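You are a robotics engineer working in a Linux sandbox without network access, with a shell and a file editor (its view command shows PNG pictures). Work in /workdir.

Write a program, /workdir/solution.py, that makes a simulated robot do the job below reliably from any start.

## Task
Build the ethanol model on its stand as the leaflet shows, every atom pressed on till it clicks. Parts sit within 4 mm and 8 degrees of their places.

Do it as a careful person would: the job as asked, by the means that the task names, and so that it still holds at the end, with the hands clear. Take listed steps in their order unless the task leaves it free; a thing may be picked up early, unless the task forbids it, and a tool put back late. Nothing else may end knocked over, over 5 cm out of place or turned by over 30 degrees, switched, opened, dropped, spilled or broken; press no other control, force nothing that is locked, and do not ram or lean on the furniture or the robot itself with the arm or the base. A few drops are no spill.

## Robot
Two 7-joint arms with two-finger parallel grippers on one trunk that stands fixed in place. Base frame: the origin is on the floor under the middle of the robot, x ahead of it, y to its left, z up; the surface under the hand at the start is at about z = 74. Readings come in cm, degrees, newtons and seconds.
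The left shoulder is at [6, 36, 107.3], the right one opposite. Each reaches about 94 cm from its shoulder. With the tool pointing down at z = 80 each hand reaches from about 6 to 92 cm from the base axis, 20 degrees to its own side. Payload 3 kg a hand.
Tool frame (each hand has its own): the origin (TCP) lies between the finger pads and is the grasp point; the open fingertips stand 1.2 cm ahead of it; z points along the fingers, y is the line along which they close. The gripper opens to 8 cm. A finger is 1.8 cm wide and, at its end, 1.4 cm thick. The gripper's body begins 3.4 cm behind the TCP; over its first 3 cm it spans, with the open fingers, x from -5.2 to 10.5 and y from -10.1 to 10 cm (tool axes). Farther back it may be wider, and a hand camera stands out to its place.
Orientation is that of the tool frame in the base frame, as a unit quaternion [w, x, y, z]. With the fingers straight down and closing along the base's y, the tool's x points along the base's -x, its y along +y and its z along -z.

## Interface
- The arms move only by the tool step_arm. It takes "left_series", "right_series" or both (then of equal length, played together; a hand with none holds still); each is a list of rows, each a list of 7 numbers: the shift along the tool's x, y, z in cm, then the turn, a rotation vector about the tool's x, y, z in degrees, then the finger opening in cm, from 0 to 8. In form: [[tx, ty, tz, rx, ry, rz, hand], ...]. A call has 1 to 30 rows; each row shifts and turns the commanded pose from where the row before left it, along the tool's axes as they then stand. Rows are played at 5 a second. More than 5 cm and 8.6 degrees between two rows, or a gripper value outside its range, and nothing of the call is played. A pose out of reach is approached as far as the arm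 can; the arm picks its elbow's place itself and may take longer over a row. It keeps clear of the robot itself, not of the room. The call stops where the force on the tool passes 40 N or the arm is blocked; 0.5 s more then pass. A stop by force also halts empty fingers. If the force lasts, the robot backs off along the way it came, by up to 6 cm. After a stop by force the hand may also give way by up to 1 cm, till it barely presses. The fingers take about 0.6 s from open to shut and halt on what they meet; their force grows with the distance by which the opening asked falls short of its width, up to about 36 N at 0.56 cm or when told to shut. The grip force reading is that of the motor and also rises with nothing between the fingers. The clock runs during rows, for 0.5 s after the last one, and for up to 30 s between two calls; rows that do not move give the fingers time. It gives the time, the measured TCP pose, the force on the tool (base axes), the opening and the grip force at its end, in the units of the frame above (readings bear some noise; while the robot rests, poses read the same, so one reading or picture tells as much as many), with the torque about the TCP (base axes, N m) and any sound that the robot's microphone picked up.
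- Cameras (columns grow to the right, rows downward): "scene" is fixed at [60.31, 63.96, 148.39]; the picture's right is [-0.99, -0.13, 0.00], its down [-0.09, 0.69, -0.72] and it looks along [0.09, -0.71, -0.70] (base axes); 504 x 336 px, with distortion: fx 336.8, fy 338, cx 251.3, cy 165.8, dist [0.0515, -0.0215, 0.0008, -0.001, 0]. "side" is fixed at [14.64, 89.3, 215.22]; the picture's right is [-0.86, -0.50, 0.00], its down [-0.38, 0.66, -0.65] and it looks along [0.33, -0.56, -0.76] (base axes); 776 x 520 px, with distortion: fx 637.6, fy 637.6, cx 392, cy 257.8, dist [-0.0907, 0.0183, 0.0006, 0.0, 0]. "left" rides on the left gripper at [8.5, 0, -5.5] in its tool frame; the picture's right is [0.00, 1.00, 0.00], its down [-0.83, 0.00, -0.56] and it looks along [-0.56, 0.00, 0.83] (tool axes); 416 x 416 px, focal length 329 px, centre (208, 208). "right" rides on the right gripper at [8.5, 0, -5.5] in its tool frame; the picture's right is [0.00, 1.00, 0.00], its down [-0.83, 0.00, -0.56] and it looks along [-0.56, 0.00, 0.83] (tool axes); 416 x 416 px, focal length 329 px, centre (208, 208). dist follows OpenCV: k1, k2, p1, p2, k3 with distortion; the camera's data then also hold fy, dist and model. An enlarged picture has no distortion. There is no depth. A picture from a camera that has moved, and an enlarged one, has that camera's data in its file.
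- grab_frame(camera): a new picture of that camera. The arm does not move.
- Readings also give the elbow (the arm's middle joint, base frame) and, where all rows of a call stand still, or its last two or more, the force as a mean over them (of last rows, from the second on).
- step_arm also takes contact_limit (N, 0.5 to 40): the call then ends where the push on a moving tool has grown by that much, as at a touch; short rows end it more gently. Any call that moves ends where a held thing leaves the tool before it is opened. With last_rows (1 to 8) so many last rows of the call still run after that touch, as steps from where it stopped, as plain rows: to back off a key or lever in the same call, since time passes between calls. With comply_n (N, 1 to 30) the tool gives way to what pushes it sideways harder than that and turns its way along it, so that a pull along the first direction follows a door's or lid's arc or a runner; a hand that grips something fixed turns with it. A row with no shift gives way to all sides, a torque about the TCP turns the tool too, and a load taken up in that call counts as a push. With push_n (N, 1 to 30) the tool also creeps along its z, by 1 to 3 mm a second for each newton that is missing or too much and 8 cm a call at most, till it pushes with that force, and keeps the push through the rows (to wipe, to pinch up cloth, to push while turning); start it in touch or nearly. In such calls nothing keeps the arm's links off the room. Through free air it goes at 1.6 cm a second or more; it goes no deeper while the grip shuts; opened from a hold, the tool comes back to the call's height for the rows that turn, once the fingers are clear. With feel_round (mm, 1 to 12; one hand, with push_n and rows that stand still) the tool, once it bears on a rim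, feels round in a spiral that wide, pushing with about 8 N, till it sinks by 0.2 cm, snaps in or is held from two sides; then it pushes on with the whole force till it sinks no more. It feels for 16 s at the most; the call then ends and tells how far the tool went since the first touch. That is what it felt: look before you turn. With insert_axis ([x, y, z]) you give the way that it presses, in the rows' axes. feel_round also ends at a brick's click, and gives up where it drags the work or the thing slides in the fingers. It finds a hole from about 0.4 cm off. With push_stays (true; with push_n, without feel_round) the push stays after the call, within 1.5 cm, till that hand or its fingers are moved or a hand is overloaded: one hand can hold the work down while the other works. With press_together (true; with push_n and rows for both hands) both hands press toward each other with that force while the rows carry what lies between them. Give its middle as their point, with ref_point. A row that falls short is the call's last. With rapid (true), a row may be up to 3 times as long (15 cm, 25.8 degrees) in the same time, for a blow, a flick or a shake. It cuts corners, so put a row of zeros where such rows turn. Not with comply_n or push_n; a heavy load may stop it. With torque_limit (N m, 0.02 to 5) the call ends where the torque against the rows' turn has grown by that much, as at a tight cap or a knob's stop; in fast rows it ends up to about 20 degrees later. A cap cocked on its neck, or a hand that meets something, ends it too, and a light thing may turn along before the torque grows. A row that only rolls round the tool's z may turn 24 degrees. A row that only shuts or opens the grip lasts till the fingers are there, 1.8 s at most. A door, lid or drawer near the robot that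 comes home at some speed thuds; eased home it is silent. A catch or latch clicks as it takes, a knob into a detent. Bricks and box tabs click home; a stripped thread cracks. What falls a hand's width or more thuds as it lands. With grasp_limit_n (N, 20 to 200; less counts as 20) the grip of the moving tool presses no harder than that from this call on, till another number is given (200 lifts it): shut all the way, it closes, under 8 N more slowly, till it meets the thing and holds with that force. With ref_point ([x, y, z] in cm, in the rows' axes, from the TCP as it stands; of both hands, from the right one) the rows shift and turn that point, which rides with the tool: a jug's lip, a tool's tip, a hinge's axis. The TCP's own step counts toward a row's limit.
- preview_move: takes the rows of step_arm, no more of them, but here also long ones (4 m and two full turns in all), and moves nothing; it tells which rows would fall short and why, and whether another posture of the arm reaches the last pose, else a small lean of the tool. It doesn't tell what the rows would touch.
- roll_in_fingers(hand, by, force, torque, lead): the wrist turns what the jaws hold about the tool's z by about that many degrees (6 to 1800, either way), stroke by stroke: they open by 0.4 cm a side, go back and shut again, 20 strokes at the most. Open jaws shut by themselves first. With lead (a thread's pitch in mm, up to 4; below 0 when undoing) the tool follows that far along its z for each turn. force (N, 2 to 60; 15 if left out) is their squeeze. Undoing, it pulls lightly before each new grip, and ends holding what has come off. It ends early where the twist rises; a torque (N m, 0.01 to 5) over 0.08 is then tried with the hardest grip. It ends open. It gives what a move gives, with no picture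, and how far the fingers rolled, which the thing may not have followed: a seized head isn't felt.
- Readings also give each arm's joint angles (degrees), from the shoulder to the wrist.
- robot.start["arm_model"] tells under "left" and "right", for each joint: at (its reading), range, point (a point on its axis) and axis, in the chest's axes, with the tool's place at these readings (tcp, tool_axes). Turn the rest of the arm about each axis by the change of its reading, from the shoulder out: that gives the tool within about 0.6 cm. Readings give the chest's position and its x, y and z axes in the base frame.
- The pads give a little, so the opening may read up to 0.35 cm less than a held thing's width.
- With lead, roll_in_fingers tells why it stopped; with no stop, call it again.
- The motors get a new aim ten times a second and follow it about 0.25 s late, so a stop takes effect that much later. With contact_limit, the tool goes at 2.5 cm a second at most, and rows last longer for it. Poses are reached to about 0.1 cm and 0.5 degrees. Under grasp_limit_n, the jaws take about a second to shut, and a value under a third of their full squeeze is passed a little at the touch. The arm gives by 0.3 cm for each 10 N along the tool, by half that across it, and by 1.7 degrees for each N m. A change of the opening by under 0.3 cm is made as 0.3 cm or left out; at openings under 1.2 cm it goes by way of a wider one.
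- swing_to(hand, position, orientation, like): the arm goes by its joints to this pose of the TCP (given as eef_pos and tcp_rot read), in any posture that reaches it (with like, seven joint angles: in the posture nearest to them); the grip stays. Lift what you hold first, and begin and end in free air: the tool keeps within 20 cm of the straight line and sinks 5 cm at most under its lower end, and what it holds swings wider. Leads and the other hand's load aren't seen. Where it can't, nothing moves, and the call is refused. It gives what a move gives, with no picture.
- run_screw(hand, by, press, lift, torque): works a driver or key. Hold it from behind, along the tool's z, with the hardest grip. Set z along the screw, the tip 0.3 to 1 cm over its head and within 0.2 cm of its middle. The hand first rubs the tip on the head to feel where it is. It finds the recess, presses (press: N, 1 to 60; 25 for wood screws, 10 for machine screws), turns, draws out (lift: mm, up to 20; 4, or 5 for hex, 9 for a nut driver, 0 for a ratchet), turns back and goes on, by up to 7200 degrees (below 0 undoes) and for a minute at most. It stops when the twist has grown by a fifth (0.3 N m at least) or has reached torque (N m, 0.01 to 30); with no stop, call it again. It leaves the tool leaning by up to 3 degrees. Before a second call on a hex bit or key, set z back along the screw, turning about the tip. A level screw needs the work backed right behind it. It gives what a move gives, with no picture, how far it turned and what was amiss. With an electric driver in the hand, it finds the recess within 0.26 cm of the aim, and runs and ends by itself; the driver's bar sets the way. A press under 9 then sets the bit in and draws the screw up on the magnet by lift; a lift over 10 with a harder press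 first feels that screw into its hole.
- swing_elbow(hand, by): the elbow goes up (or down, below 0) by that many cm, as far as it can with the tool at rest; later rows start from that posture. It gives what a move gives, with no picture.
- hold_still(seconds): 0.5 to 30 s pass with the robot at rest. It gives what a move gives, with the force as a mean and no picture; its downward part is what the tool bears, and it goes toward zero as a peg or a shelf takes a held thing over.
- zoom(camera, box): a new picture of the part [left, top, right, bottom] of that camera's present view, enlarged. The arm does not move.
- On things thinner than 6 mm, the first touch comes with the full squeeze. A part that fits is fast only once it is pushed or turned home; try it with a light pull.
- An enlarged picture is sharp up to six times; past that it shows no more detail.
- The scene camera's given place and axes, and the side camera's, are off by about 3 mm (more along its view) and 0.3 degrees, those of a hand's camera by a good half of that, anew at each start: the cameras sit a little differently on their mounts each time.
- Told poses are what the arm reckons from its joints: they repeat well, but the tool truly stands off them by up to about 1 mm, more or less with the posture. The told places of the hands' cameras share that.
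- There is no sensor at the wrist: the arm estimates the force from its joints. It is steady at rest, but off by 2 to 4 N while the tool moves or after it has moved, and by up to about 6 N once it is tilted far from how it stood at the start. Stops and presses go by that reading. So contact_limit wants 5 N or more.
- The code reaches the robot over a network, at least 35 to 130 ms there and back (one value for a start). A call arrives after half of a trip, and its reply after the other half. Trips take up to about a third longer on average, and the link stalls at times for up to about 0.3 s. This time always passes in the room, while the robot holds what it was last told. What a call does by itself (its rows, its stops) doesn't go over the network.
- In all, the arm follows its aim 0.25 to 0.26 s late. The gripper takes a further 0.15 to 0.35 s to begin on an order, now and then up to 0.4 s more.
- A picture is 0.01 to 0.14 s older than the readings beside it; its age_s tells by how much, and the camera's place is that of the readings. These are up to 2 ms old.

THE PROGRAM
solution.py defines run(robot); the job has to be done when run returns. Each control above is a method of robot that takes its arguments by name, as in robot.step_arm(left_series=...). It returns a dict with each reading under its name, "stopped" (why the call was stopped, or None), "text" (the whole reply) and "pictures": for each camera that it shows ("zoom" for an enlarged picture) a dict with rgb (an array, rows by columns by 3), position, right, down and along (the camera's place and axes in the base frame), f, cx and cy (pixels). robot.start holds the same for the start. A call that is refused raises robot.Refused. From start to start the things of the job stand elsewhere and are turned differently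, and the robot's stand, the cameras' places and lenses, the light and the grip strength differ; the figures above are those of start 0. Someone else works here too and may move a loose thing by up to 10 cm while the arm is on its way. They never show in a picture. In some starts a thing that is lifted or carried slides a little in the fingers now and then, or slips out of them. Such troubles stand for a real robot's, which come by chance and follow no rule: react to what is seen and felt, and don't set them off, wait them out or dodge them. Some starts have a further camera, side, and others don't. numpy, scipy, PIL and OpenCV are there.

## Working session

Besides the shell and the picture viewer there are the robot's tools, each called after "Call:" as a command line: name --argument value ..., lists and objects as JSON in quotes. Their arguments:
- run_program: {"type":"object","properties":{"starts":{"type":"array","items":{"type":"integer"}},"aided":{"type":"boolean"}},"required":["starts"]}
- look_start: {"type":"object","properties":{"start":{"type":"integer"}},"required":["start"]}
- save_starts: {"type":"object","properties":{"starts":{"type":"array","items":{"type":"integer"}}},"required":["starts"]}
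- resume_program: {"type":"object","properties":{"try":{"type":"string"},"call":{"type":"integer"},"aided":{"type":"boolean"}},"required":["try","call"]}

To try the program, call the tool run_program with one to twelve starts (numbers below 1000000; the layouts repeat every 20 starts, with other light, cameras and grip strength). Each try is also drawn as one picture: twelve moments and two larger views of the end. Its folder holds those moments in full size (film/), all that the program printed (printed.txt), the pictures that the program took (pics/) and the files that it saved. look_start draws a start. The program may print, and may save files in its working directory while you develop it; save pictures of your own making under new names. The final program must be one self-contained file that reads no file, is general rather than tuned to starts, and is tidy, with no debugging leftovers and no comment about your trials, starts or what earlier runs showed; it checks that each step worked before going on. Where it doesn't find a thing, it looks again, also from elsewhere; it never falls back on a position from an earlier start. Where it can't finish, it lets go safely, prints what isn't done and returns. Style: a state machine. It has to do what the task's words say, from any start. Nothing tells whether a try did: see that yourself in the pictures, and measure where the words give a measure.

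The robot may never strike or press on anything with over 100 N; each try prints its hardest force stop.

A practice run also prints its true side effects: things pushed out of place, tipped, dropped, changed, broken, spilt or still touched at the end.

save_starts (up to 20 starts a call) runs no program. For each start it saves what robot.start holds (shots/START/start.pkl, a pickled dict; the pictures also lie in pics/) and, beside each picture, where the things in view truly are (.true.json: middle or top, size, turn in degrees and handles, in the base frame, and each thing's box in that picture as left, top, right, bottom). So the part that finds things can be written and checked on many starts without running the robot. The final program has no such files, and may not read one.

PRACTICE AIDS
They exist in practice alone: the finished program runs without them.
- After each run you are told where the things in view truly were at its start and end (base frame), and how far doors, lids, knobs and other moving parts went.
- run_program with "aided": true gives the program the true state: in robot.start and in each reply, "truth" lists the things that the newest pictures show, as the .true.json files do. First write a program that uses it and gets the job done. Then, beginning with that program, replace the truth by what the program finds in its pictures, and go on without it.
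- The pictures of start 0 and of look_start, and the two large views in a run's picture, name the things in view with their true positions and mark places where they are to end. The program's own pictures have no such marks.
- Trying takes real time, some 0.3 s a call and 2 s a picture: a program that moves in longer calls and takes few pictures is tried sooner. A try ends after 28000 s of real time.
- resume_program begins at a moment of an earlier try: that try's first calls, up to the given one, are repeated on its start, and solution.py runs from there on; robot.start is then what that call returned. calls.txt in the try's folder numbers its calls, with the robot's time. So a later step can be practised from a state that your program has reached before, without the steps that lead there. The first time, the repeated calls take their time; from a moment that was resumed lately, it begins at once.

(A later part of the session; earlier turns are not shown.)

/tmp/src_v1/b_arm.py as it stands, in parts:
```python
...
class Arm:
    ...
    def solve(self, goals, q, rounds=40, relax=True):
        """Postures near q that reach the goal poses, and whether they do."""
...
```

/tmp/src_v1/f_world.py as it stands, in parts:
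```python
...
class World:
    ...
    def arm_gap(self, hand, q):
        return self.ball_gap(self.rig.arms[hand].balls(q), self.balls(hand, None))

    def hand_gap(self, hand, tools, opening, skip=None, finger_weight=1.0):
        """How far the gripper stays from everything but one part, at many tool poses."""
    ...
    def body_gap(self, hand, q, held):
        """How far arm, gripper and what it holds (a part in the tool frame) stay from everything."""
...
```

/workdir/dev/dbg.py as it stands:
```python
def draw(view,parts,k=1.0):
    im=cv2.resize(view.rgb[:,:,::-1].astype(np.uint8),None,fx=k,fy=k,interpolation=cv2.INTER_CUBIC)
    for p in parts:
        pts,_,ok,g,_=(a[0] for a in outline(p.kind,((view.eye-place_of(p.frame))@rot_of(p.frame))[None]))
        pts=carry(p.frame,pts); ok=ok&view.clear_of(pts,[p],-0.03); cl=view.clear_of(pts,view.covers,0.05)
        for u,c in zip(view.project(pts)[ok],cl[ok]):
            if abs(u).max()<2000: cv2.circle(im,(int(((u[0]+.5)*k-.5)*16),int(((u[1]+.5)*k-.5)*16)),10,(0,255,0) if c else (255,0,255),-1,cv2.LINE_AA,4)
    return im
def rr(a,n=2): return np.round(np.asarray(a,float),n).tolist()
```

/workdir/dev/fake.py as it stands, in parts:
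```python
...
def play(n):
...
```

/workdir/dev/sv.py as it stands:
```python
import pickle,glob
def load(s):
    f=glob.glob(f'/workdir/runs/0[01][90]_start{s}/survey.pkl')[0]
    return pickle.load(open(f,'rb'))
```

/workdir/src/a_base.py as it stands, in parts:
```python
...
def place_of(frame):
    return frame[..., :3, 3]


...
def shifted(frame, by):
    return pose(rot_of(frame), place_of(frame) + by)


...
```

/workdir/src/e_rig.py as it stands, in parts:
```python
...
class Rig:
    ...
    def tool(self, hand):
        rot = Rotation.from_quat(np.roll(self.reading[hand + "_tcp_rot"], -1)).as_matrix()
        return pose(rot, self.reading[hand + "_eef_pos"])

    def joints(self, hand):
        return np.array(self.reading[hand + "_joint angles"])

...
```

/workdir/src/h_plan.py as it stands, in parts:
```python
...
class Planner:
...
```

```bash
cd /workdir && cat /tmp/fake_a.txt | tail -3;  cat > /tmp/a.py <<'EOF'
import sys; n=int(sys.argv[1]); sys.argv=['x']; __name__='m'
exec(open('dev/fake.py').read())
_r=Planner.route
def route(s,h,goal,held):
    try: return _r(s,h,goal,held)
    except Trouble:
        W=s.world; A=s.rig.arms[h]; q0=s.rig.joints(h); print(rr(q0,0),rr(goal,0),held is not None,rr(place_of(W.stand),0))
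        q=np.linspace(q0,goal,15); T=A.tool(q)
        print(rr(W.arm_gap(h,q),0)); print(rr(W.hand_gap(h,T,4),0)); print(rr(W.body_gap(h,q,held),0)); print(rr(place_of(T)[::2],0))
        for qq in (q0,goal):
          for d in ((0,0,5),(0,0,10),(0,0,20),(-3,0,10),(-6,0,20),(5,0,20)):
            x,ok=A.solve(shifted(A.tool(qq),np.array(d))[None],qq[None],10,False); print(d,ok,rr(x[0],0),rr(W.arm_gap(h,x),1),rr(W.hand_gap(h,A.tool(x),4),1))
        raise
Planner.route=route
play(n)
EOF
python3 /tmp/a.py 8 | sed 's/\.0//g'
```

```text
1 pl:R2.9p20s-10 hy:R1.8p90s-0 hy:R1.8p90s-0 hy:R2.5p90s10 pe:R6.5p30s-30 ox:R10.9p-100s40>lay6.4 TROUBLE no free way was found for the right arm 64 56s
3 pl:R3.5p30s0 hy:R1.9p90s0 hy:R1.8p90s0 hy:R2.3p90s-10 pe:R7.8p40s30 ox:R11.4p-110s40>lay7.2 TROUBLE no free way was found for the right arm 63 61s
12 pl:R2.1p10s-10 hy:R1.8p90s0 hy:R1.8p90s0 hy:R2.5p90s0 pe:R6.0p50s20 ox:R10.8p-100s40>lay6.9 ox:R3.5p30s20 hy:R2.0p80s0 hy:R4.2p60s30 hy:R5.3p50s30 122 104s
[-8, 3, -1, 157, 7, 35, 39] [68, 19, -1, 140, -50, 57, -29] True [44, -18, 75]
[13, 11, 9, 6, 2, -2, -4, -3, 1, 4, 8, 12, 13, 14, 12]
[6, 6, 4, -0, -3, -3, -4, -4, -3, -2, -1, 2, 6, 6, 6]
[5, 5, 4, -0, -3, -3, -4, -4, -3, -2, -1, 2, 5, 5, 5]
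[[40, -41, 83], [40, -35, 82], [40, -29, 82], [39, -24, 82], [38, -19, 81], [36, -14, 81], [33, -9, 82], [30, -4, 82]]
(0, 0, 5) [ True] [-8, -6, -1, 156, 6, 44, 40] [16.8] [11]
(0, 0, 10) [ True] [-8, -14, -2, 155, 4, 54, 42] [16.9] [14]
(0, 0, 20) [ True] [-8, -24, -2, 148, 3, 71, 43] [16.9] [14]
(-3, 0, 10) [ True] [-9, -19, -2, 160, 4, 54, 41] [16.9] [14]
(-6, 0, 20) [ True] [-9, -36, -2, 157, 2, 74, 42] [16.9] [14]
(5, 0, 20) [ True] [-7, -15, -2, 140, 4, 71, 44] [16.9] [14]
(0, 0, 5) [ True] [68, 11, 0, 141, -47, 62, -34] [11.8] [11]
(0, 0, 10) [ True] [68, 3, 1, 142, -44, 67, -39] [11.7] [14.7]
(0, 0, 20) [ True] [68, -8, 3, 139, -40, 78, -49] [14] [22.3]
(-3, 0, 10) [ True] [70, 2, 3, 143, -41, 68, -37] [10.6] [16]
(-6, 0, 20) [ True] [72, -11, 6, 141, -35, 82, -45] [12.2] [22.3]
(5, 0, 20) [ True] [65, -5, -1, 136, -43, 75, -52] [16.2] [22.3]
8 pl:R3.3p30s-10 hy:R1.9p90s-0 hy:R1.9p90s-0 hy:R3p90s10 pe:R3.7p50s-0 ox:R11.8p-110s40>lay6.6 TROUBLE no free way was found for the right arm 75 55s
```

```bash
cd /workdir && ls -la src dev && wc -l src/*.py && cat mk.sh
```

```text
dev:
total 22964
drwxr-xr-x 2 agent agent    4096 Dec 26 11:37 .
drwxr-xr-x 9 agent agent    4096 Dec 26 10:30 ..
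-rw-r--r-- 1 agent agent     645 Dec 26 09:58 dbg.py
-rw-r--r-- 1 agent agent    3583 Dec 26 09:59 exp1.py
-rw-r--r-- 1 agent agent    1229 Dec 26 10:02 exp2.py
-rw-r--r-- 1 agent agent    1126 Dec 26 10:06 exp3.py
-rw-r--r-- 1 agent agent    1291 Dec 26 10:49 exp4.py
-rw-r--r-- 1 agent agent    1209 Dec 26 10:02 expbase.py
-rw-r--r-- 1 agent agent    3501 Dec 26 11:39 fake.py
-rw-r--r-- 1 agent agent    6080 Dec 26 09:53 fitgeo.py
-rw-r--r-- 1 agent agent    1200 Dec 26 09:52 geo.py
-rw-r--r-- 1 agent agent    4911 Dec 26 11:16 hook.py
-rw-r--r-- 1 agent agent    1788 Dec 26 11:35 ld.py
-rwxr-xr-x 1 agent agent     340 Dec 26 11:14 lg.sh
-rw-r--r-- 1 agent agent    2875 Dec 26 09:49 lib0.py
-rw-r--r-- 1 agent agent 4664200 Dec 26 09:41 m_left.png
-rw-r--r-- 1 agent agent 4995317 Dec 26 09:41 m_right.png
-rw-r--r-- 1 agent agent 4954896 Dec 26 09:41 m_scene.png
-rw-r--r-- 1 agent agent 5169151 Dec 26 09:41 m_side.png
-rw-r--r-- 1 agent agent    1327 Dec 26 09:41 mont.py
-rw-r--r-- 1 agent agent     136 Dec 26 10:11 sv.py
-rw-r--r-- 1 agent agent 1802303 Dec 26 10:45 t.png
-rw-r--r-- 1 agent agent 1790156 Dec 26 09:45 t2.png
-rw-r--r-- 1 agent agent    1162 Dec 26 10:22 t2.py
-rw-r--r-- 1 agent agent     737 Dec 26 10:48 t_again.py
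-rw-r--r-- 1 agent agent     958 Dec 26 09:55 t_arm.py
-rw-r--r-- 1 agent agent     964 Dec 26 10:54 t_atom.py
-rw-r--r-- 1 agent agent     710 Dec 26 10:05 t_cal.py
-rw-r--r-- 1 agent agent    1853 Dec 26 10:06 t_fing.py
-rw-r--r-- 1 agent agent    1807 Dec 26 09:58 t_fit.py
-rw-r--r-- 1 agent agent    1259 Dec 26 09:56 t_hand.py
-rw-r--r-- 1 agent agent     831 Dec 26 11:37 t_holes.py
-rw-r--r-- 1 agent agent    1041 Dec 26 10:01 t_prof.py
-rw-r--r-- 1 agent agent    1207 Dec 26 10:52 t_sv.py
-rw-r--r-- 1 agent agent     602 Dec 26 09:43 tile.py

src:
total 112
drwxr-xr-x 2 agent agent  4096 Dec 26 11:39 .
drwxr-xr-x 9 agent agent  4096 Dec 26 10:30 ..
-rw-r--r-- 1 agent agent  3093 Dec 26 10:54 a_base.py
-rw-r--r-- 1 agent agent  4833 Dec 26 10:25 b_arm.py
-rw-r--r-- 1 agent agent  5728 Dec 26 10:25 c_parts.py
-rw-r--r-- 1 agent agent 17210 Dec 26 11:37 d_fit.py
-rw-r--r-- 1 agent agent  5219 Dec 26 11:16 e_rig.py
-rw-r--r-- 1 agent agent  4343 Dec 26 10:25 f_world.py
-rw-r--r-- 1 agent agent  8205 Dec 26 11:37 g_survey.py
-rw-r--r-- 1 agent agent 13051 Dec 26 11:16 h_plan.py
-rw-r--r-- 1 agent agent 19418 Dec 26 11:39 i_job.py
  100 src/a_base.py
   88 src/b_arm.py
  138 src/c_parts.py
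  304 src/d_fit.py
  106 src/e_rig.py
   84 src/f_world.py
  147 src/g_survey.py
  245 src/h_plan.py
  406 src/i_job.py
 1618 total
#!/bin/bash
# mk.sh final | mk.sh [STOP after n atoms]
cd /workdir
if [ "$1" = final ]; then cat src/[a-z]_*.py > solution.py; else (cat src/[a-z]_*.py dev/dbg.py dev/hook.py; echo "STOP=${1:-0}") > solution.py; fi
python3 -m py_compile solution.py && wc -l solution.py
```

```bash
cd /workdir && cat src/h_plan.py
```

```text
# ---------------------------------------------------------------- planning

AHEAD = 0.35       # a held ball's middle lies this far ahead of the TCP
STAND_OFF = 5.5    # straight moves to and from lying parts are this long,
RUN_IN = 3.2       # the one to a hole this long,
WAY_OUT = 3.8      # and the one away from a part that was let go this long
PLAY = 1.1         # the open fingers leave this much room round a ball
LAY_COST = 6.0     # of laying a part down to grip it anew
ROLLS = 36


def opening_for(kind):
    return 2 * kind.radius + PLAY


def gap_cost(gap):
    return np.where(gap > 0.3, 1.0 / np.maximum(gap, 0.3), np.inf)


def aimed(eyes, point, up=Z):
    """Tool poses that put the camera at the eyes, looking at a point, with the fingers toward `up`."""
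    along = unit(point - eyes)
    return pose(axes_from(along, np.cross(up, along)), eyes) @ inverse(CAMERA)


def all_holds(kind):
    """Poses of a part in the tool frame, by pitch, slant and roll, and whether the gripper leaves room for them."""
    pitch, slant, roll = grid(np.arange(-170, 181, 10), steps_to(40, 10), np.arange(ROLLS) * 360 / ROLLS).T
    holds = pose(turn(Y, pitch) @ turn(X, slant) @ turn(Z, roll), AHEAD * Z)
    if not kind.stick:
        return holds, np.ones(len(holds), bool)
    peg, boxes = kind.balls()[1:], gripper_boxes(2 * kind.radius)
    gaps = box_distance(carry(holds, peg[:, :3])[:, :, None], boxes[:, 0], boxes[:, 1]) - peg[:, 3:]
    return holds, (gaps.min((1, 2)) > 0.1) & (np.abs(pitch) <= 110)


def hold_cost(kind, holds):
    """How ill a hold suits pressing the part on: the camera must see its peg and one ring."""
    peg = holds[:, :3, 2]
    pitch = np.degrees(np.arctan2(peg[:, 0], peg[:, 2]))
    cost = np.where((pitch > 5) & (pitch < 115) & (np.abs(peg[:, 1]) < 0.6), 4 * peg[:, 1] ** 2, np.inf)
    rings = np.array([hole.axis for hole in kind.holes if hole.shade > 0])
    if len(rings):
        eyes = place_of(inverse(holds) @ CAMERA)
        facing = np.sum(unit(eyes[:, None] - kind.mouth * rings) * rings, -1).max(1)
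        cost = cost + np.where(facing > 0.35, 3 * np.maximum(0.75 - facing, 0), np.inf)
    return cost


def rest_costs(kind, holds):
    """For every rest (rows) and hold (columns): the cost of the gripper's nearness to a bare table."""
    points, on_finger = gripper_points(opening_for(kind))
    points = carry(inverse(holds), points).astype(np.float32)
    weights = np.where(on_finger, 3, 1).astype(np.float32)
    return np.array([gap_cost(((points @ up + kind.radius) * weights).min(1))
                     for up in kind.rests()[:, 2].astype(np.float32)])


@dataclass
class Visit:
    """A pose for the tool, the posture in which the arm stands off from it, and their cost."""
    hand: str
    tool: np.ndarray
    posture: np.ndarray
    cost: float


class Planner:
    def __init__(self, rig, world):
        self.rig, self.world = rig, world
        self.random = np.random.default_rng(0)

    def rate(self, hand, tools, ways, opening, skip=None):
        """Costs of tool poses that are reached and left by straight ways (shifts), and postures to start in."""
        arm, world = self.rig.arms[hand], self.world
        costs, postures = np.full(len(tools), np.inf), np.zeros((len(tools), 7))
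        ways = [np.broadcast_to(way, (len(tools), 3)) for way in ways]
        live, gap = np.arange(len(tools)), np.full(len(tools), np.inf)
        for shift in [0 * place_of(tools)] + [share * way for way in ways for share in (0.3, 0.65, 1)]:
            if len(live):
                gap[live] = np.minimum(gap[live], world.hand_gap(hand, shifted(tools, shift)[live], opening, skip, 3))
                live = live[gap[live] > 0.3]
        if not len(live):
            return costs, postures
        seeds = arm.seeds(tools[live])
        which = np.repeat(live, seeds.shape[1])
        q, ok = arm.solve(tools[which], seeds.reshape(-1, 7))
        if not ok.any():
            return costs, postures
        which, q = which[ok], q[ok]
        cost, room, start = arm.awkwardness(q), world.arm_gap(hand, q), q
        for way in ways[::-1]:
            start, ok = arm.solve(shifted(tools[which], way[which]), q, 10, relax=False)
            cost = np.where(ok & (np.abs(start - q).max(1) < 25), np.maximum(cost, arm.awkwardness(start)), np.inf)
            room = np.minimum(room, world.arm_gap(hand, start))
        cost = cost + gap_cost(gap[which]) + 2 * gap_cost(room - 0.5)
        order = np.argsort(-cost)
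        costs[which[order]], postures[which[order]] = cost[order], start[order]
        return costs, postures

    def best(self, hand, tools, rating, extra=0.0):
        costs, postures = rating
        i = (costs + extra).argmin()
        return Visit(hand, tools[i], postures[i], (costs + extra)[i])

    def rate_picks(self, hand, kind, tools, skip=None):
        return self.rate(hand, tools, [-STAND_OFF * tools[:, :3, 2], STAND_OFF * Z], opening_for(kind), skip)

    def rate_presses(self, hand, kind, tools, goal):
        ways = [-RUN_IN * goal[:3, 2], -WAY_OUT * tools[:, :3, 2]]
        return self.rate(hand, tools, ways, opening_for(kind))

    def press(self, hand, held, goal):
        """The best way to bring a held part to its goal."""
        kind = held.kind
        tools = goal @ pose(turn(Z, np.array(kind.spins, float))) @ inverse(held.frame)
        return self.best(hand, tools, self.rate_presses(hand, kind, tools, goal), hold_cost(kind, held.frame[None]))

    def lay(self, hand, held, prospects):
        """The best way to lay a held part on a free spot of the table, ready for its next grip."""
        kind, world = held.kind, self.world
        spots = carry(world.stand, grid(np.arange(-14, 23, 4), np.arange(-34, 35, 4), [TABLE_TOP - FOOT_TOP + kind.radius]))
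        balls = np.concatenate([part.balls() for part in world.parts()])
        others = np.linalg.norm((spots[:, None] - balls[:, :3])[..., :2], axis=-1) - balls[:, 3]
        room = np.min([solid.distance(spots - kind.radius * Z) for solid in world.solids()[1:]] + [others.min(1)], 0)
        free = np.argsort(self.random.uniform(0, 2, len(spots)) - np.minimum(room, 10))[:20]
        spot, yaw = grid(free, np.arange(0, 360, 30)).T
        worth = rest_costs(kind, held.frame[None])[:, 0] + prospects.of_rests
        visits = []
        for rest in np.argsort(worth)[:3]:
            frames = pose(turn(Z, yaw) @ kind.rests()[rest], spots[spot])
            next_hand, next_hold = prospects.next_grip(rest)
            later = self.rate_picks(next_hand, kind, frames @ inverse(next_hold))[0]
            tools = frames @ inverse(held.frame)
            rating = self.rate(hand, tools, [STAND_OFF * Z, -WAY_OUT * tools[:, :3, 2]], opening_for(kind))
            extra = min(worth[rest], 99) + np.minimum(later, 20) + 3 * gap_cost(room[spot] - kind.tip)
            visits.append(self.best(hand, tools, rating, extra))
        return min(visits, key=lambda visit: visit.cost)

    def vantage(self, part, holes, views):
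        """The best pose for looking at those of a part's possible holes that no view has faced yet."""
        middle = place_of(part.frame)
        unseen = holes[np.all([holes @ unit(view.eye - middle) < 0.55 for view in views], 0)]
        holes = unseen if len(unseen) else holes
        bearings = direction(*grid(np.arange(0, 360, 20), [18, 30, 45, 65]).T)
        worth = np.mean(np.clip(bearings @ holes.T, 0.3, 0.8) - 0.3, 1)
        covers = [other for other in self.world.parts() if other is not part] + self.world.solids()
        sights = middle + bearings[:, None] * np.arange(3, 24)[:, None]
        worth[np.min([cover.distance(sights).min(1) for cover in covers], 0) < part.kind.radius] = 0
        if not worth.max() > 0:
            raise Trouble(f"the {part.kind.name}'s holes cannot be looked at")
        good = np.nonzero(worth > 0.4 * worth.max())[0]
        tools = aimed(middle + 25 * bearings[good], middle)[:, None] @ CAMERA @ pose(turn(Z, np.arange(0, 360, 45)))
        tools = (tools @ inverse(CAMERA)).reshape(-1, 4, 4)
        extra = np.repeat(10 * (1 - worth[good] / worth.max()), 8)
        visits = [self.best(hand, tools, self.rate(hand, tools, [], 8.0), extra) for hand in HANDS]
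        return min(visits, key=lambda visit: visit.cost)

    def is_free(self, hand, start, end, held, ends, room):
        """Whether the joints can go straight between two postures. Near the `ends` less room will do."""
        arm = self.rig.arms[hand]
        q = np.linspace(start, end, 2 + int(np.abs(end - start).max() / 2))
        places = place_of(arm.tool(q))
        need = np.min([np.minimum(gap - 0.4 + 0.2 * np.linalg.norm(places - place, axis=1), room) for place, gap in ends], 0)
        return bool(np.all(self.world.body_gap(hand, q, held) > need))

    def ends_of(self, hand, postures, held):
        return list(zip(place_of(self.rig.arms[hand].tool(postures)), self.world.body_gap(hand, postures, held)))

    def route(self, hand, goal, held):
        """Postures that lead the arm to the goal posture clear of everything."""
        arm, start = self.rig.arms[hand], self.rig.joints(hand)
        both = np.array([start, goal])
        ends, known = self.ends_of(hand, both, held), {}
        if self.is_free(hand, start, goal, held, ends, 3.0):
            return [goal]
        nodes = both
        for spread, room in ((1, 3.0), (2, 3.0), (3, 3.0), (1, 2.0), (2, 2.0), (4, 2.0)):
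            known = {edge: free for edge, free in known.items() if free or spread > 1}
            q = start + np.clip(self.random.uniform(-0.4, 1.4, (80, 1)), 0, 1) * (goal - start)
            lifts = np.outer(np.maximum(self.random.uniform(-8, 22, 80), 2), (-0.3, 0, 1))
            tools = shifted(arm.tool(q), lifts + self.random.normal(0, 4 * spread, (80, 3)))
            q = arm.solve(tools, q + self.random.normal(0, 4 * spread, q.shape), 6, relax=False)[0]
            nodes = np.r_[nodes, q[self.world.body_gap(hand, q, held) > room]]
            lengths = 15 + np.linalg.norm((nodes[:, None] - nodes) * (2, 2, 1.5, 1.5, 0.8, 0.8, 0.6), axis=-1)
            for (a, b), free in known.items():
                lengths[a, b] *= free
            for _ in range(150):
                before = dijkstra(lengths, indices=0, return_predecessors=True)[1]
                if before[1] < 0:
                    break
                path = [1]
                while path[0] != 0:
                    path.insert(0, before[path[0]])
                for a, b in zip(path, path[1:]):
                    if (a, b) not in known:
                        known[a, b] = self.is_free(hand, nodes[a], nodes[b], held, ends, room)
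                    if not known[a, b]:
                        lengths[a, b] = 0
                        break
                else:
                    return list(nodes[path[1:]])
        raise Trouble(f"no free way was found for the {hand} arm")


class Prospects:
    """For one step: what it costs to finish it from each hold and from each way of lying on the table."""

    def __init__(self, planner, kind, goal):
        self.planner, self.kind = planner, kind
        self.holds, self.possible = all_holds(kind)
        suits = np.where(self.possible, hold_cost(kind, self.holds), np.inf)
        live = np.isfinite(suits)
        self.of_pressing = {}
        for hand in HANDS:
            costs = suits.copy()
            costs[live] += planner.rate_presses(hand, kind, goal @ inverse(self.holds[live]), goal)[0]
            alike = costs.reshape(-1, len(kind.spins), ROLLS // len(kind.spins))
            self.of_pressing[hand] = np.broadcast_to(alike.min(1, keepdims=True), alike.shape).ravel()
        self.near_table = np.where(self.possible, rest_costs(kind, self.holds), np.inf)
        self.of_holds = np.minimum(*self.of_pressing.values())
        for _ in range(3):
            self.of_rests = (self.near_table + self.of_holds).min(1)
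            self.of_laying = LAY_COST + (self.near_table + self.of_rests[:, None]).min(0)
            self.of_holds = np.minimum(self.of_holds, self.of_laying)

    def next_grip(self, rest):
        i = (self.near_table[rest] + self.of_holds).argmin()
        return min(HANDS[::-1], key=lambda hand: self.of_pressing[hand][i]), self.holds[i]

    def pick(self, part, shunned):
        """The best grip on a lying part. Tool poses near the shunned ones are avoided."""
        visits = []
        for hand in HANDS:
            later = np.minimum(self.of_pressing[hand], self.of_laying)
            tools = part.frame @ inverse(self.holds)
            live = np.isfinite(later) & (tools[:, 2, 2] < -0.5)
            if live.any():
                tools, later = tools[live], later[live]
                for tool in shunned:
                    later = later + 3 * (np.abs(tools - tool).max((1, 2)) < 0.4)
                visits.append(self.planner.best(hand, tools, self.planner.rate_picks(hand, self.kind, tools, part), later))
        return min(visits, key=lambda visit: visit.cost, default=Visit(None, None, None, np.inf))
```

```bash
cd /workdir && cat src/i_job.py
```

```text
# ---------------------------------------------------------------- the job

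@dataclass
class Step:
    kind: Kind
    parent: int          # the step whose atom this one is pressed onto; None for the post
    outward: np.ndarray  # from the parent to this atom, in the stand's frame
    facing: np.ndarray   # the side on which its first hole ends up


STEPS = (
    Step(PLAIN, None, Z, Y),
    *(Step(HYDROGEN, 0, direction(azimuth, 90 - BOND), Z) for azimuth in (-30, 90, -150)),
    Step(PEGGED, 0, Z, -Y),
    Step(OXYGEN, 4, direction(-90, BOND - 90), Z),
    *(Step(HYDROGEN, 4, direction(azimuth, BOND - 90), Z) for azimuth in (30, 150)),
    Step(HYDROGEN, 5, Z, X),
)
# Where the left camera stands (x from the stand, y and z in the base frame), and the spot beside the stand
# that it looks at. The right camera mirrors it.
LOOKOUTS = (((-34, 30, 128), (-2, 16)), ((-14, 22, 125), (10, 24)), ((-16, 26, 121), (-12, 24)), ((-8, 18, 127), (10, 0)))
ASIDE = ((-20, 38, 152), (50, 45))  # there a hand is out of the other one's way
HOVER = 1.9   # a held part waits this far short of its seat while it is measured
TRIES = 12    # for one step


class Job:
    """The state machine: each state is a method that returns the next state."""

    def __init__(self, robot):
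        self.rig = Rig(robot)
        self.world = World(self.rig)
        self.planner = Planner(self.rig, self.world)
        self.posts = dict.fromkeys(HANDS)  # the lookout at which each hand stands, if any
        self.lookout = 0
        self.hand = self.part = self.visit = self.prospects = None
        self.held = None       # the part in the fingers, in the tool frame
        self.base = None       # what it goes onto, as the working hand sees it
        self.way_out = None    # a tool pose back in free air
        self.no_atoms, self.shunned = [], []
        self.tries = self.misses = 0

    def run(self):
        state = self.begin
        while state:
            try:
                state = state()
            except Trouble as trouble:
                print(f"Step {len(self.world.built) + 1}: {trouble}.")
                self.tries += 1
                state = self.recover if self.tries < TRIES else self.give_up

    @property
    def step(self):
        return STEPS[len(self.world.built)]

    # ---- states

    def begin(self):
        """Finds the stand, which also tells where the furniture is."""
        self.take_posts(*LOOKOUTS[self.lookout])
        for hand in HANDS:
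            self.rig.calibrate(hand)
        self.world.stand = find_stand(self.overview())
        if self.world.stand is None:
            self.lookout = (self.lookout + 1) % len(LOOKOUTS)
            raise Trouble("the stand is not in sight")
        self.lookout = 0
        self.take_posts(*LOOKOUTS[0])
        views = [self.rig.look(hand, np.array([[*place_of(self.world.stand) + 3 * Z, 8.0]])) for hand in HANDS]
        label = fit_part(LABEL, self.world.stand, views, 0.5, freedom=(0.5, 2.0), apart=APART)
        if label.share(RIM) > 0.6:
            self.world.stand = levelled(shifted(label.frame, np.mean(label.offsets, 0)), FOOT_TOP)
        return self.survey

    def survey(self):
        """Brings the leaflet, the boards and the loose atoms up to date."""
        self.take_posts(*LOOKOUTS[self.lookout])
        world, views = self.world, self.overview()
        leaflet = find_leaflet(views, world.stand)
        world.leaflet = world.leaflet if leaflet is None else leaflet
        for view in views:
            if world.leaflet is not None:
                view.blank(leaflet_box(world.leaflet).corners())
            for part in world.built:
                view.blank_part(part, 0.4)
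        if self.lookout == 0:
            world.boards = find_boards(views, world.stand)
        spots = find_spots(views, world.stand)
        world.loose = [part for part in world.loose if not any(view.inside(view.project(place_of(part.frame))) for view in views)
                       or any(kind.radius == part.kind.radius and part.distance(place) < 0.3 for kind, place in spots)]
        for kind, place in spots:
            if (all(part.distance(place) > 0.8 for part in world.loose)
                    and all(np.linalg.norm(place - other) > 1.5 for other in self.no_atoms)):
                self.examine(kind, place, [hand for hand, view in zip(HANDS, views) if view.inside(view.project(place))])
        if not any(part.kind is self.step.kind for part in world.loose):
            self.lookout = (self.lookout + 1) % len(LOOKOUTS)
            raise Trouble(f"no loose {self.step.kind.name} is in sight")
        self.lookout = 0
        return self.choose

    def choose(self):
        """Picks the atom, the hand and the grip."""
        kind = self.step.kind
        parts = [part for part in self.world.loose if part.kind is kind]
        if kind.holes:
            parts = parts[:1]
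            self.inspect(parts[0])
        self.take_posts(*ASIDE)
        self.base = Part(POST, self.world.stand) if self.step.parent is None else self.world.built[self.step.parent]
        self.prospects = Prospects(self.planner, kind, self.goal())
        options = []
        # Those near the stand go first, before the model grows over them.
        for part in sorted(parts, key=lambda part: np.linalg.norm(place_of(part.frame) - place_of(self.world.stand))):
            options.append((self.prospects.pick(part, self.shunned), part))
            if options[-1][0].cost < self.prospects.of_holds.min() + 4:
                break
        self.visit, self.part = min(options, key=lambda option: option[0].cost)
        if not np.isfinite(self.visit.cost):
            raise Trouble(f"no grip on the {kind.name} was found")
        self.hand = self.visit.hand
        return self.fetch

    def fetch(self):
        """Closes in on the atom by sight, grips it and lifts it."""
        rig, hand, part = self.rig, self.hand, self.part
        rig.grip(hand, opening_for(part.kind))
        self.travel(hand, self.visit.posture)
        self.way_out = rig.tool(hand)
        views = []
        for short, reach in ((1.3, 1.2), (0.0, 0.4)):
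            views.append(self.look_at(hand, part, 0.7))
            fit = find_again(part, views, reach, 12)
            if fit is None:
                raise Trouble(f"the {part.kind.name} is no longer where it was")
            part.frame, ahead = fit.frame, self.visit.tool[:3, 2]
            tool = pose(rot_of(self.visit.tool), place_of(part.frame) - AHEAD * ahead)
            if self.world.hand_gap(hand, tool[None], opening_for(part.kind), part)[0] < -0.15:
                raise Trouble(f"there is no room for the planned grip on the {part.kind.name}")
            self.move(shifted(tool, -short * ahead), stride=0.5 if short else 0.25, contact_limit=8)
        self.shunned.append(self.visit.tool)
        rig.grip(hand, 0)
        hold = inverse(rig.tool(hand)) @ part.frame
        hold[1, 3] = 0
        self.held = Part(part.kind, hold)
        self.world.loose.remove(part)
        self.way_out = shifted(rig.tool(hand), STAND_OFF * Z)
        self.check_hold()
        self.back_out()
        self.sight_held()
        return self.bring

    def bring(self):
        """Carries the atom to the model, unless it must first be gripped another way."""
        self.visit = self.planner.press(self.hand, self.held, self.goal())
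        instead = LAY_COST + (rest_costs(self.held.kind, self.held.frame[None])[:, 0] + self.prospects.of_rests).min()
        if not np.isfinite(self.visit.cost) or self.visit.cost > instead + 2:
            return self.lay_down
        self.travel(self.hand, self.visit.posture)
        self.way_out, self.misses, self.rig.clicked = self.rig.tool(self.hand), 0, False
        self.sight_held()
        return self.align

    def lay_down(self):
        """Lays the held atom on the table, turned for a better grip."""
        self.visit = self.planner.lay(self.hand, self.held, self.prospects)
        if not np.isfinite(self.visit.cost):
            raise Trouble("no free spot on the table is within reach")
        self.travel(self.hand, self.visit.posture)
        self.way_out = self.rig.tool(self.hand)
        self.sight_held()
        tool = self.visit.tool
        lowest = min(z - radius for *_, z, radius in Part(self.held.kind, tool @ self.held.frame).balls())
        tool = shifted(tool, (TABLE_TOP - lowest) * Z)
        self.move(shifted(tool, 0.7 * Z), contact_limit=8)
        self.rig.slide(self.hand, shifted(tool, -0.05 * Z), stride=0.08, contact_limit=5)
        self.let_go()
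        return self.survey

    def align(self):
        """Lines the peg up with its hole, both measured by the same camera."""
        for _ in range(4):
            seat = self.seat()
            if not np.isfinite(self.planner.rate_presses(self.hand, self.held.kind, seat[None], self.goal())[0][0]):
                raise Trouble("the atom cannot be pressed on as it now sits in the fingers")
            self.move(shifted(seat, -HOVER * self.goal()[:3, 2]), contact_limit=8)
            self.measure_held()
            self.measure_base()
            change = inverse(seat) @ self.seat()
            if np.linalg.norm(place_of(change)) < 0.35 and np.linalg.norm(turn_vector(rot_of(change))) < 4:
                self.move(shifted(self.seat(), -(HOVER - 0.5) * self.goal()[:3, 2]), contact_limit=8)
                return self.press
        raise Trouble("the peg and its hole do not line up")

    def press(self):
        """Feeds the peg into the hole, then pushes ever harder till it clicks."""
        rig, hand, seat, inward = self.rig, self.hand, self.seat(), self.goal()[:3, 2]
        axis = (inward @ rot_of(seat)).tolist()
        rig.slide(hand, shifted(seat, -0.25 * inward), stride=0.12, contact_limit=8)
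        options = {"comply_n": 2}
        for push in (8, 14, 20, 25, 30):
            if rig.clicked:
                break
            rig.still(hand, 6, push_n=push, insert_axis=axis, **options)
            self.check_hold()
            short = (place_of(seat) - place_of(rig.tool(hand))) @ inward
            if short < -0.8 or (short > 0.6 and (not self.misses or "feel_round" in options)):
                break
            options = {"feel_round": 4} if short > 0.6 else {"comply_n": 2}
        if rig.clicked:
            return self.release
        self.misses += 1
        if self.misses > 2:
            raise Trouble("the atom does not click on")
        self.move(shifted(rig.tool(hand), -HOVER * inward), stride=0.5)
        self.measure_held()
        return self.align

    def release(self):
        """Lets go, and checks that the atom stays in its place."""
        part = Part(self.held.kind, self.goal())
        self.world.built.append(part)
        self.let_go()
        if not find_ball(part, [self.look_at(self.hand, part, 0.5)], 0.5).shows_ball():
            self.take_posts(*LOOKOUTS[0])
            if not any(find_ball(part, [self.look_at(hand, part, 0.8)], 0.8).shows_ball() for hand in HANDS):
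                self.world.built.pop()
                raise Trouble(f"the {part.kind.name} did not stay on")
        self.tries, self.shunned = 0, []
        return self.survey if len(self.world.built) < len(STEPS) else self.finish

    def finish(self):
        self.take_posts(*LOOKOUTS[0])
        print("The ethanol model is built.")

    def recover(self):
        """Gets back into free air, with empty fingers, and forgets what may have moved."""
        if self.held and not self.holding():
            self.held = None
        if self.held:
            self.back_out()
            return self.lay_down
        if self.way_out is not None:
            self.rig.grip(self.hand, opening_for(self.part.kind))
            self.back_out()
        if len(self.world.built) == len(STEPS):
            return self.finish
        if self.lookout == 0:
            self.world.loose = []
        self.no_atoms = []
        return self.begin if self.world.stand is None else self.survey

    def give_up(self):
        """Puts down what is held, takes the hands away and tells what is left to do."""
        for action in (self.back_out, self.lay_down, lambda: self.take_posts(*LOOKOUTS[0])):
            try:
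                if self.held or action != self.lay_down:
                    action()
            except Trouble as trouble:
                print(f"While stopping: {trouble}.")
        missing = [step.kind.name for step in STEPS[len(self.world.built):]]
        print("Not done: " + (", ".join(missing) + " not pressed on." if missing else "the hands are not put away."))

    # ---- where the atom is to go

    def goal(self):
        """The pose of this step's atom once it sits on its base."""
        step, base = self.step, self.base
        outward, facing = rot_of(self.world.stand) @ step.outward, rot_of(self.world.stand) @ step.facing
        if base.kind is POST:
            return pose(axes_from(-outward, facing), place_of(base.frame) + SEAT * outward)
        outward = max((rot_of(base.frame) @ hole.axis for hole in base.kind.holes), key=outward.dot)
        return pose(axes_from(-outward, facing), place_of(base.frame) + (base.kind.mouth + step.kind.shoulder) * outward)

    def seat(self):
        """The tool pose, nearest to the present one, in which the held atom sits at its goal."""
        tools = self.goal() @ pose(turn(Z, np.array(self.held.kind.spins, float))) @ inverse(self.held.frame)
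        return tools[np.sum(rot_of(tools) * rot_of(self.rig.tool(self.hand)), (1, 2)).argmax()]

    # ---- looking

    def overview(self):
        return [self.rig.look(hand).blank_covers() for hand in HANDS]

    def look_at(self, hand, part, margin):
        view = self.rig.look(hand, part.balls(margin))
        view.covers += [other for other in self.world.parts() if other is not part]
        return view

    def examine(self, kind, place, hands):
        """Looks closely at a patch of an atom's colour, and notes what it is."""
        views = [self.rig.look(hand, np.array([[*place, kind.tip + 0.8]])) for hand in hands]
        for view in views:
            for other in self.world.parts():
                view.blank_part(other, 0.1)
        part = find_atom(kind, place, views)
        if part is None or any(other.distance(place_of(part.frame)) < 0 for other in self.world.loose):
            self.no_atoms.append(place)
        else:
            self.world.loose.append(part)

    def inspect(self, part):
        """Finds how the atom's holes lie, from new sides if need be."""
        tried = [self.look_at(hand, part, 0.8) for hand in HANDS]
        views = [view for view in tried if find_ball(part, [view], 1.2).shows_ball()]
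        if not views:
            raise Trouble(f"the {part.kind.name} is no longer where it was")
        for _ in range(5):
            part.frame, doubtful = find_holes(part, views)
            if not len(doubtful):
                return
            self.take_posts(*ASIDE)
            visit = self.planner.vantage(part, doubtful, views)
            if not np.isfinite(visit.cost):
                break
            self.travel(visit.hand, visit.posture)
            views.append(self.look_at(visit.hand, part, 0.8))
            if not find_ball(part, views[-1:], 1.2).shows_ball():
                raise Trouble(f"the {part.kind.name} is no longer where it was")
        raise Trouble(f"the {part.kind.name}'s holes were not made out")

    def sight_held(self):
        """Finds how the atom now sits in the fingers. Returns whether it was made out."""
        self.check_hold()
        tool = self.rig.tool(self.hand)
        part = Part(self.held.kind, tool @ self.held.frame)
        fit = find_again(part, [self.look_at(self.hand, part, 0.6)], 0.8, 28)
        if fit is not None:
            self.held = Part(part.kind, inverse(tool) @ fit.frame)
        return fit is not None

    def measure_held(self):
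        if not self.sight_held():
            raise Trouble(f"the {self.held.kind.name} was not made out in the fingers")

    def measure_base(self):
        """Finds the post, or the atom with the hole, beside the held one."""
        kind, frame = self.base.kind, self.base.frame
        middle = place_of(frame) + (POST.shoulder - 0.5) * Z * (kind is POST)
        view = self.rig.look(self.hand, np.array([[*middle, 2.6]]))
        view.covers += [Part(self.held.kind, self.rig.tool(self.hand) @ self.held.frame)]
        view.covers += [part for i, part in enumerate(self.world.built) if i != self.step.parent]
        fit = fit_part(kind, frame, [view], 0.5, freedom=(0.15, (0.01, 0.01, 1.0)))
        if fit.share(PEG if kind is POST else BALL) < 0.5:
            raise Trouble(f"the {kind.name} was not made out")
        self.base = Part(kind, fit.frame)

    # ---- moving

    def holding(self):
        return abs(self.rig.width(self.hand) - 2 * self.held.kind.radius + 0.1) < 0.45

    def check_hold(self):
        if self.held and not self.holding():
            raise Trouble(f"the {self.held.kind.name} is not in the fingers")

    def check_move(self, stopped):
        self.check_hold()
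        if stopped:
            raise Trouble(f"a move was stopped ({stopped})")

    def move(self, tool, **options):
        self.check_move(self.rig.settle(self.hand, tool, **options))

    def back_out(self):
        if self.way_out is not None:
            tool, self.way_out = self.way_out, None
            self.check_move(self.rig.slide(self.hand, tool, stride=1.0))

    def let_go(self):
        tool = self.rig.tool(self.hand)
        self.rig.grip(self.hand, opening_for(self.held.kind))
        self.held, self.way_out = None, shifted(tool, -WAY_OUT * tool[:3, 2])
        self.back_out()

    def travel(self, hand, goal):
        """Swings an arm to a posture, in legs short enough that the robot keeps to the planned way."""
        self.posts[hand] = None
        for q in self.planner.route(hand, goal, self.held if hand == self.hand else None):
            start = self.rig.joints(hand)
            legs = 1 + int(np.max(np.abs(q - start) / (70, 50, 70, 60, 110, 80, 200)))
            for leg in np.linspace(start, q, legs + 1)[1:]:
                self.check_move(self.rig.swing(hand, leg))

    def take_posts(self, eye, sight):
        """Brings both hands to a lookout, the working one first."""
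        stand = np.array([55.0, -12.0, FOOT_TOP]) if self.world.stand is None else place_of(self.world.stand)
        for hand in sorted(HANDS, key=lambda hand: self.posts[hand] is not None):
            side = np.array([1, 1 if hand == "left" else -1, 1])
            place = side * (max(stand[0] + eye[0], 24), *eye[1:])
            if self.posts[hand] is None or np.linalg.norm(self.posts[hand] - place) > 1:
                rolls = np.array([0.0, -30, 30, -60, 60])
                tools = aimed(place, stand + side * (*sight, 0)) @ CAMERA @ pose(turn(Z, rolls)) @ inverse(CAMERA)
                visit = self.planner.best(hand, tools, self.planner.rate(hand, tools, [], 8.0), np.abs(rolls) / 5)
                if not np.isfinite(visit.cost):
                    raise Trouble(f"the {hand} hand cannot get to its lookout")
                self.travel(hand, visit.posture)
                if self.rig.opening[hand] < 8 and not self.held:
                    self.rig.grip(hand, 8)
                self.posts[hand] = place


def run(robot):
    Job(robot).run()
```

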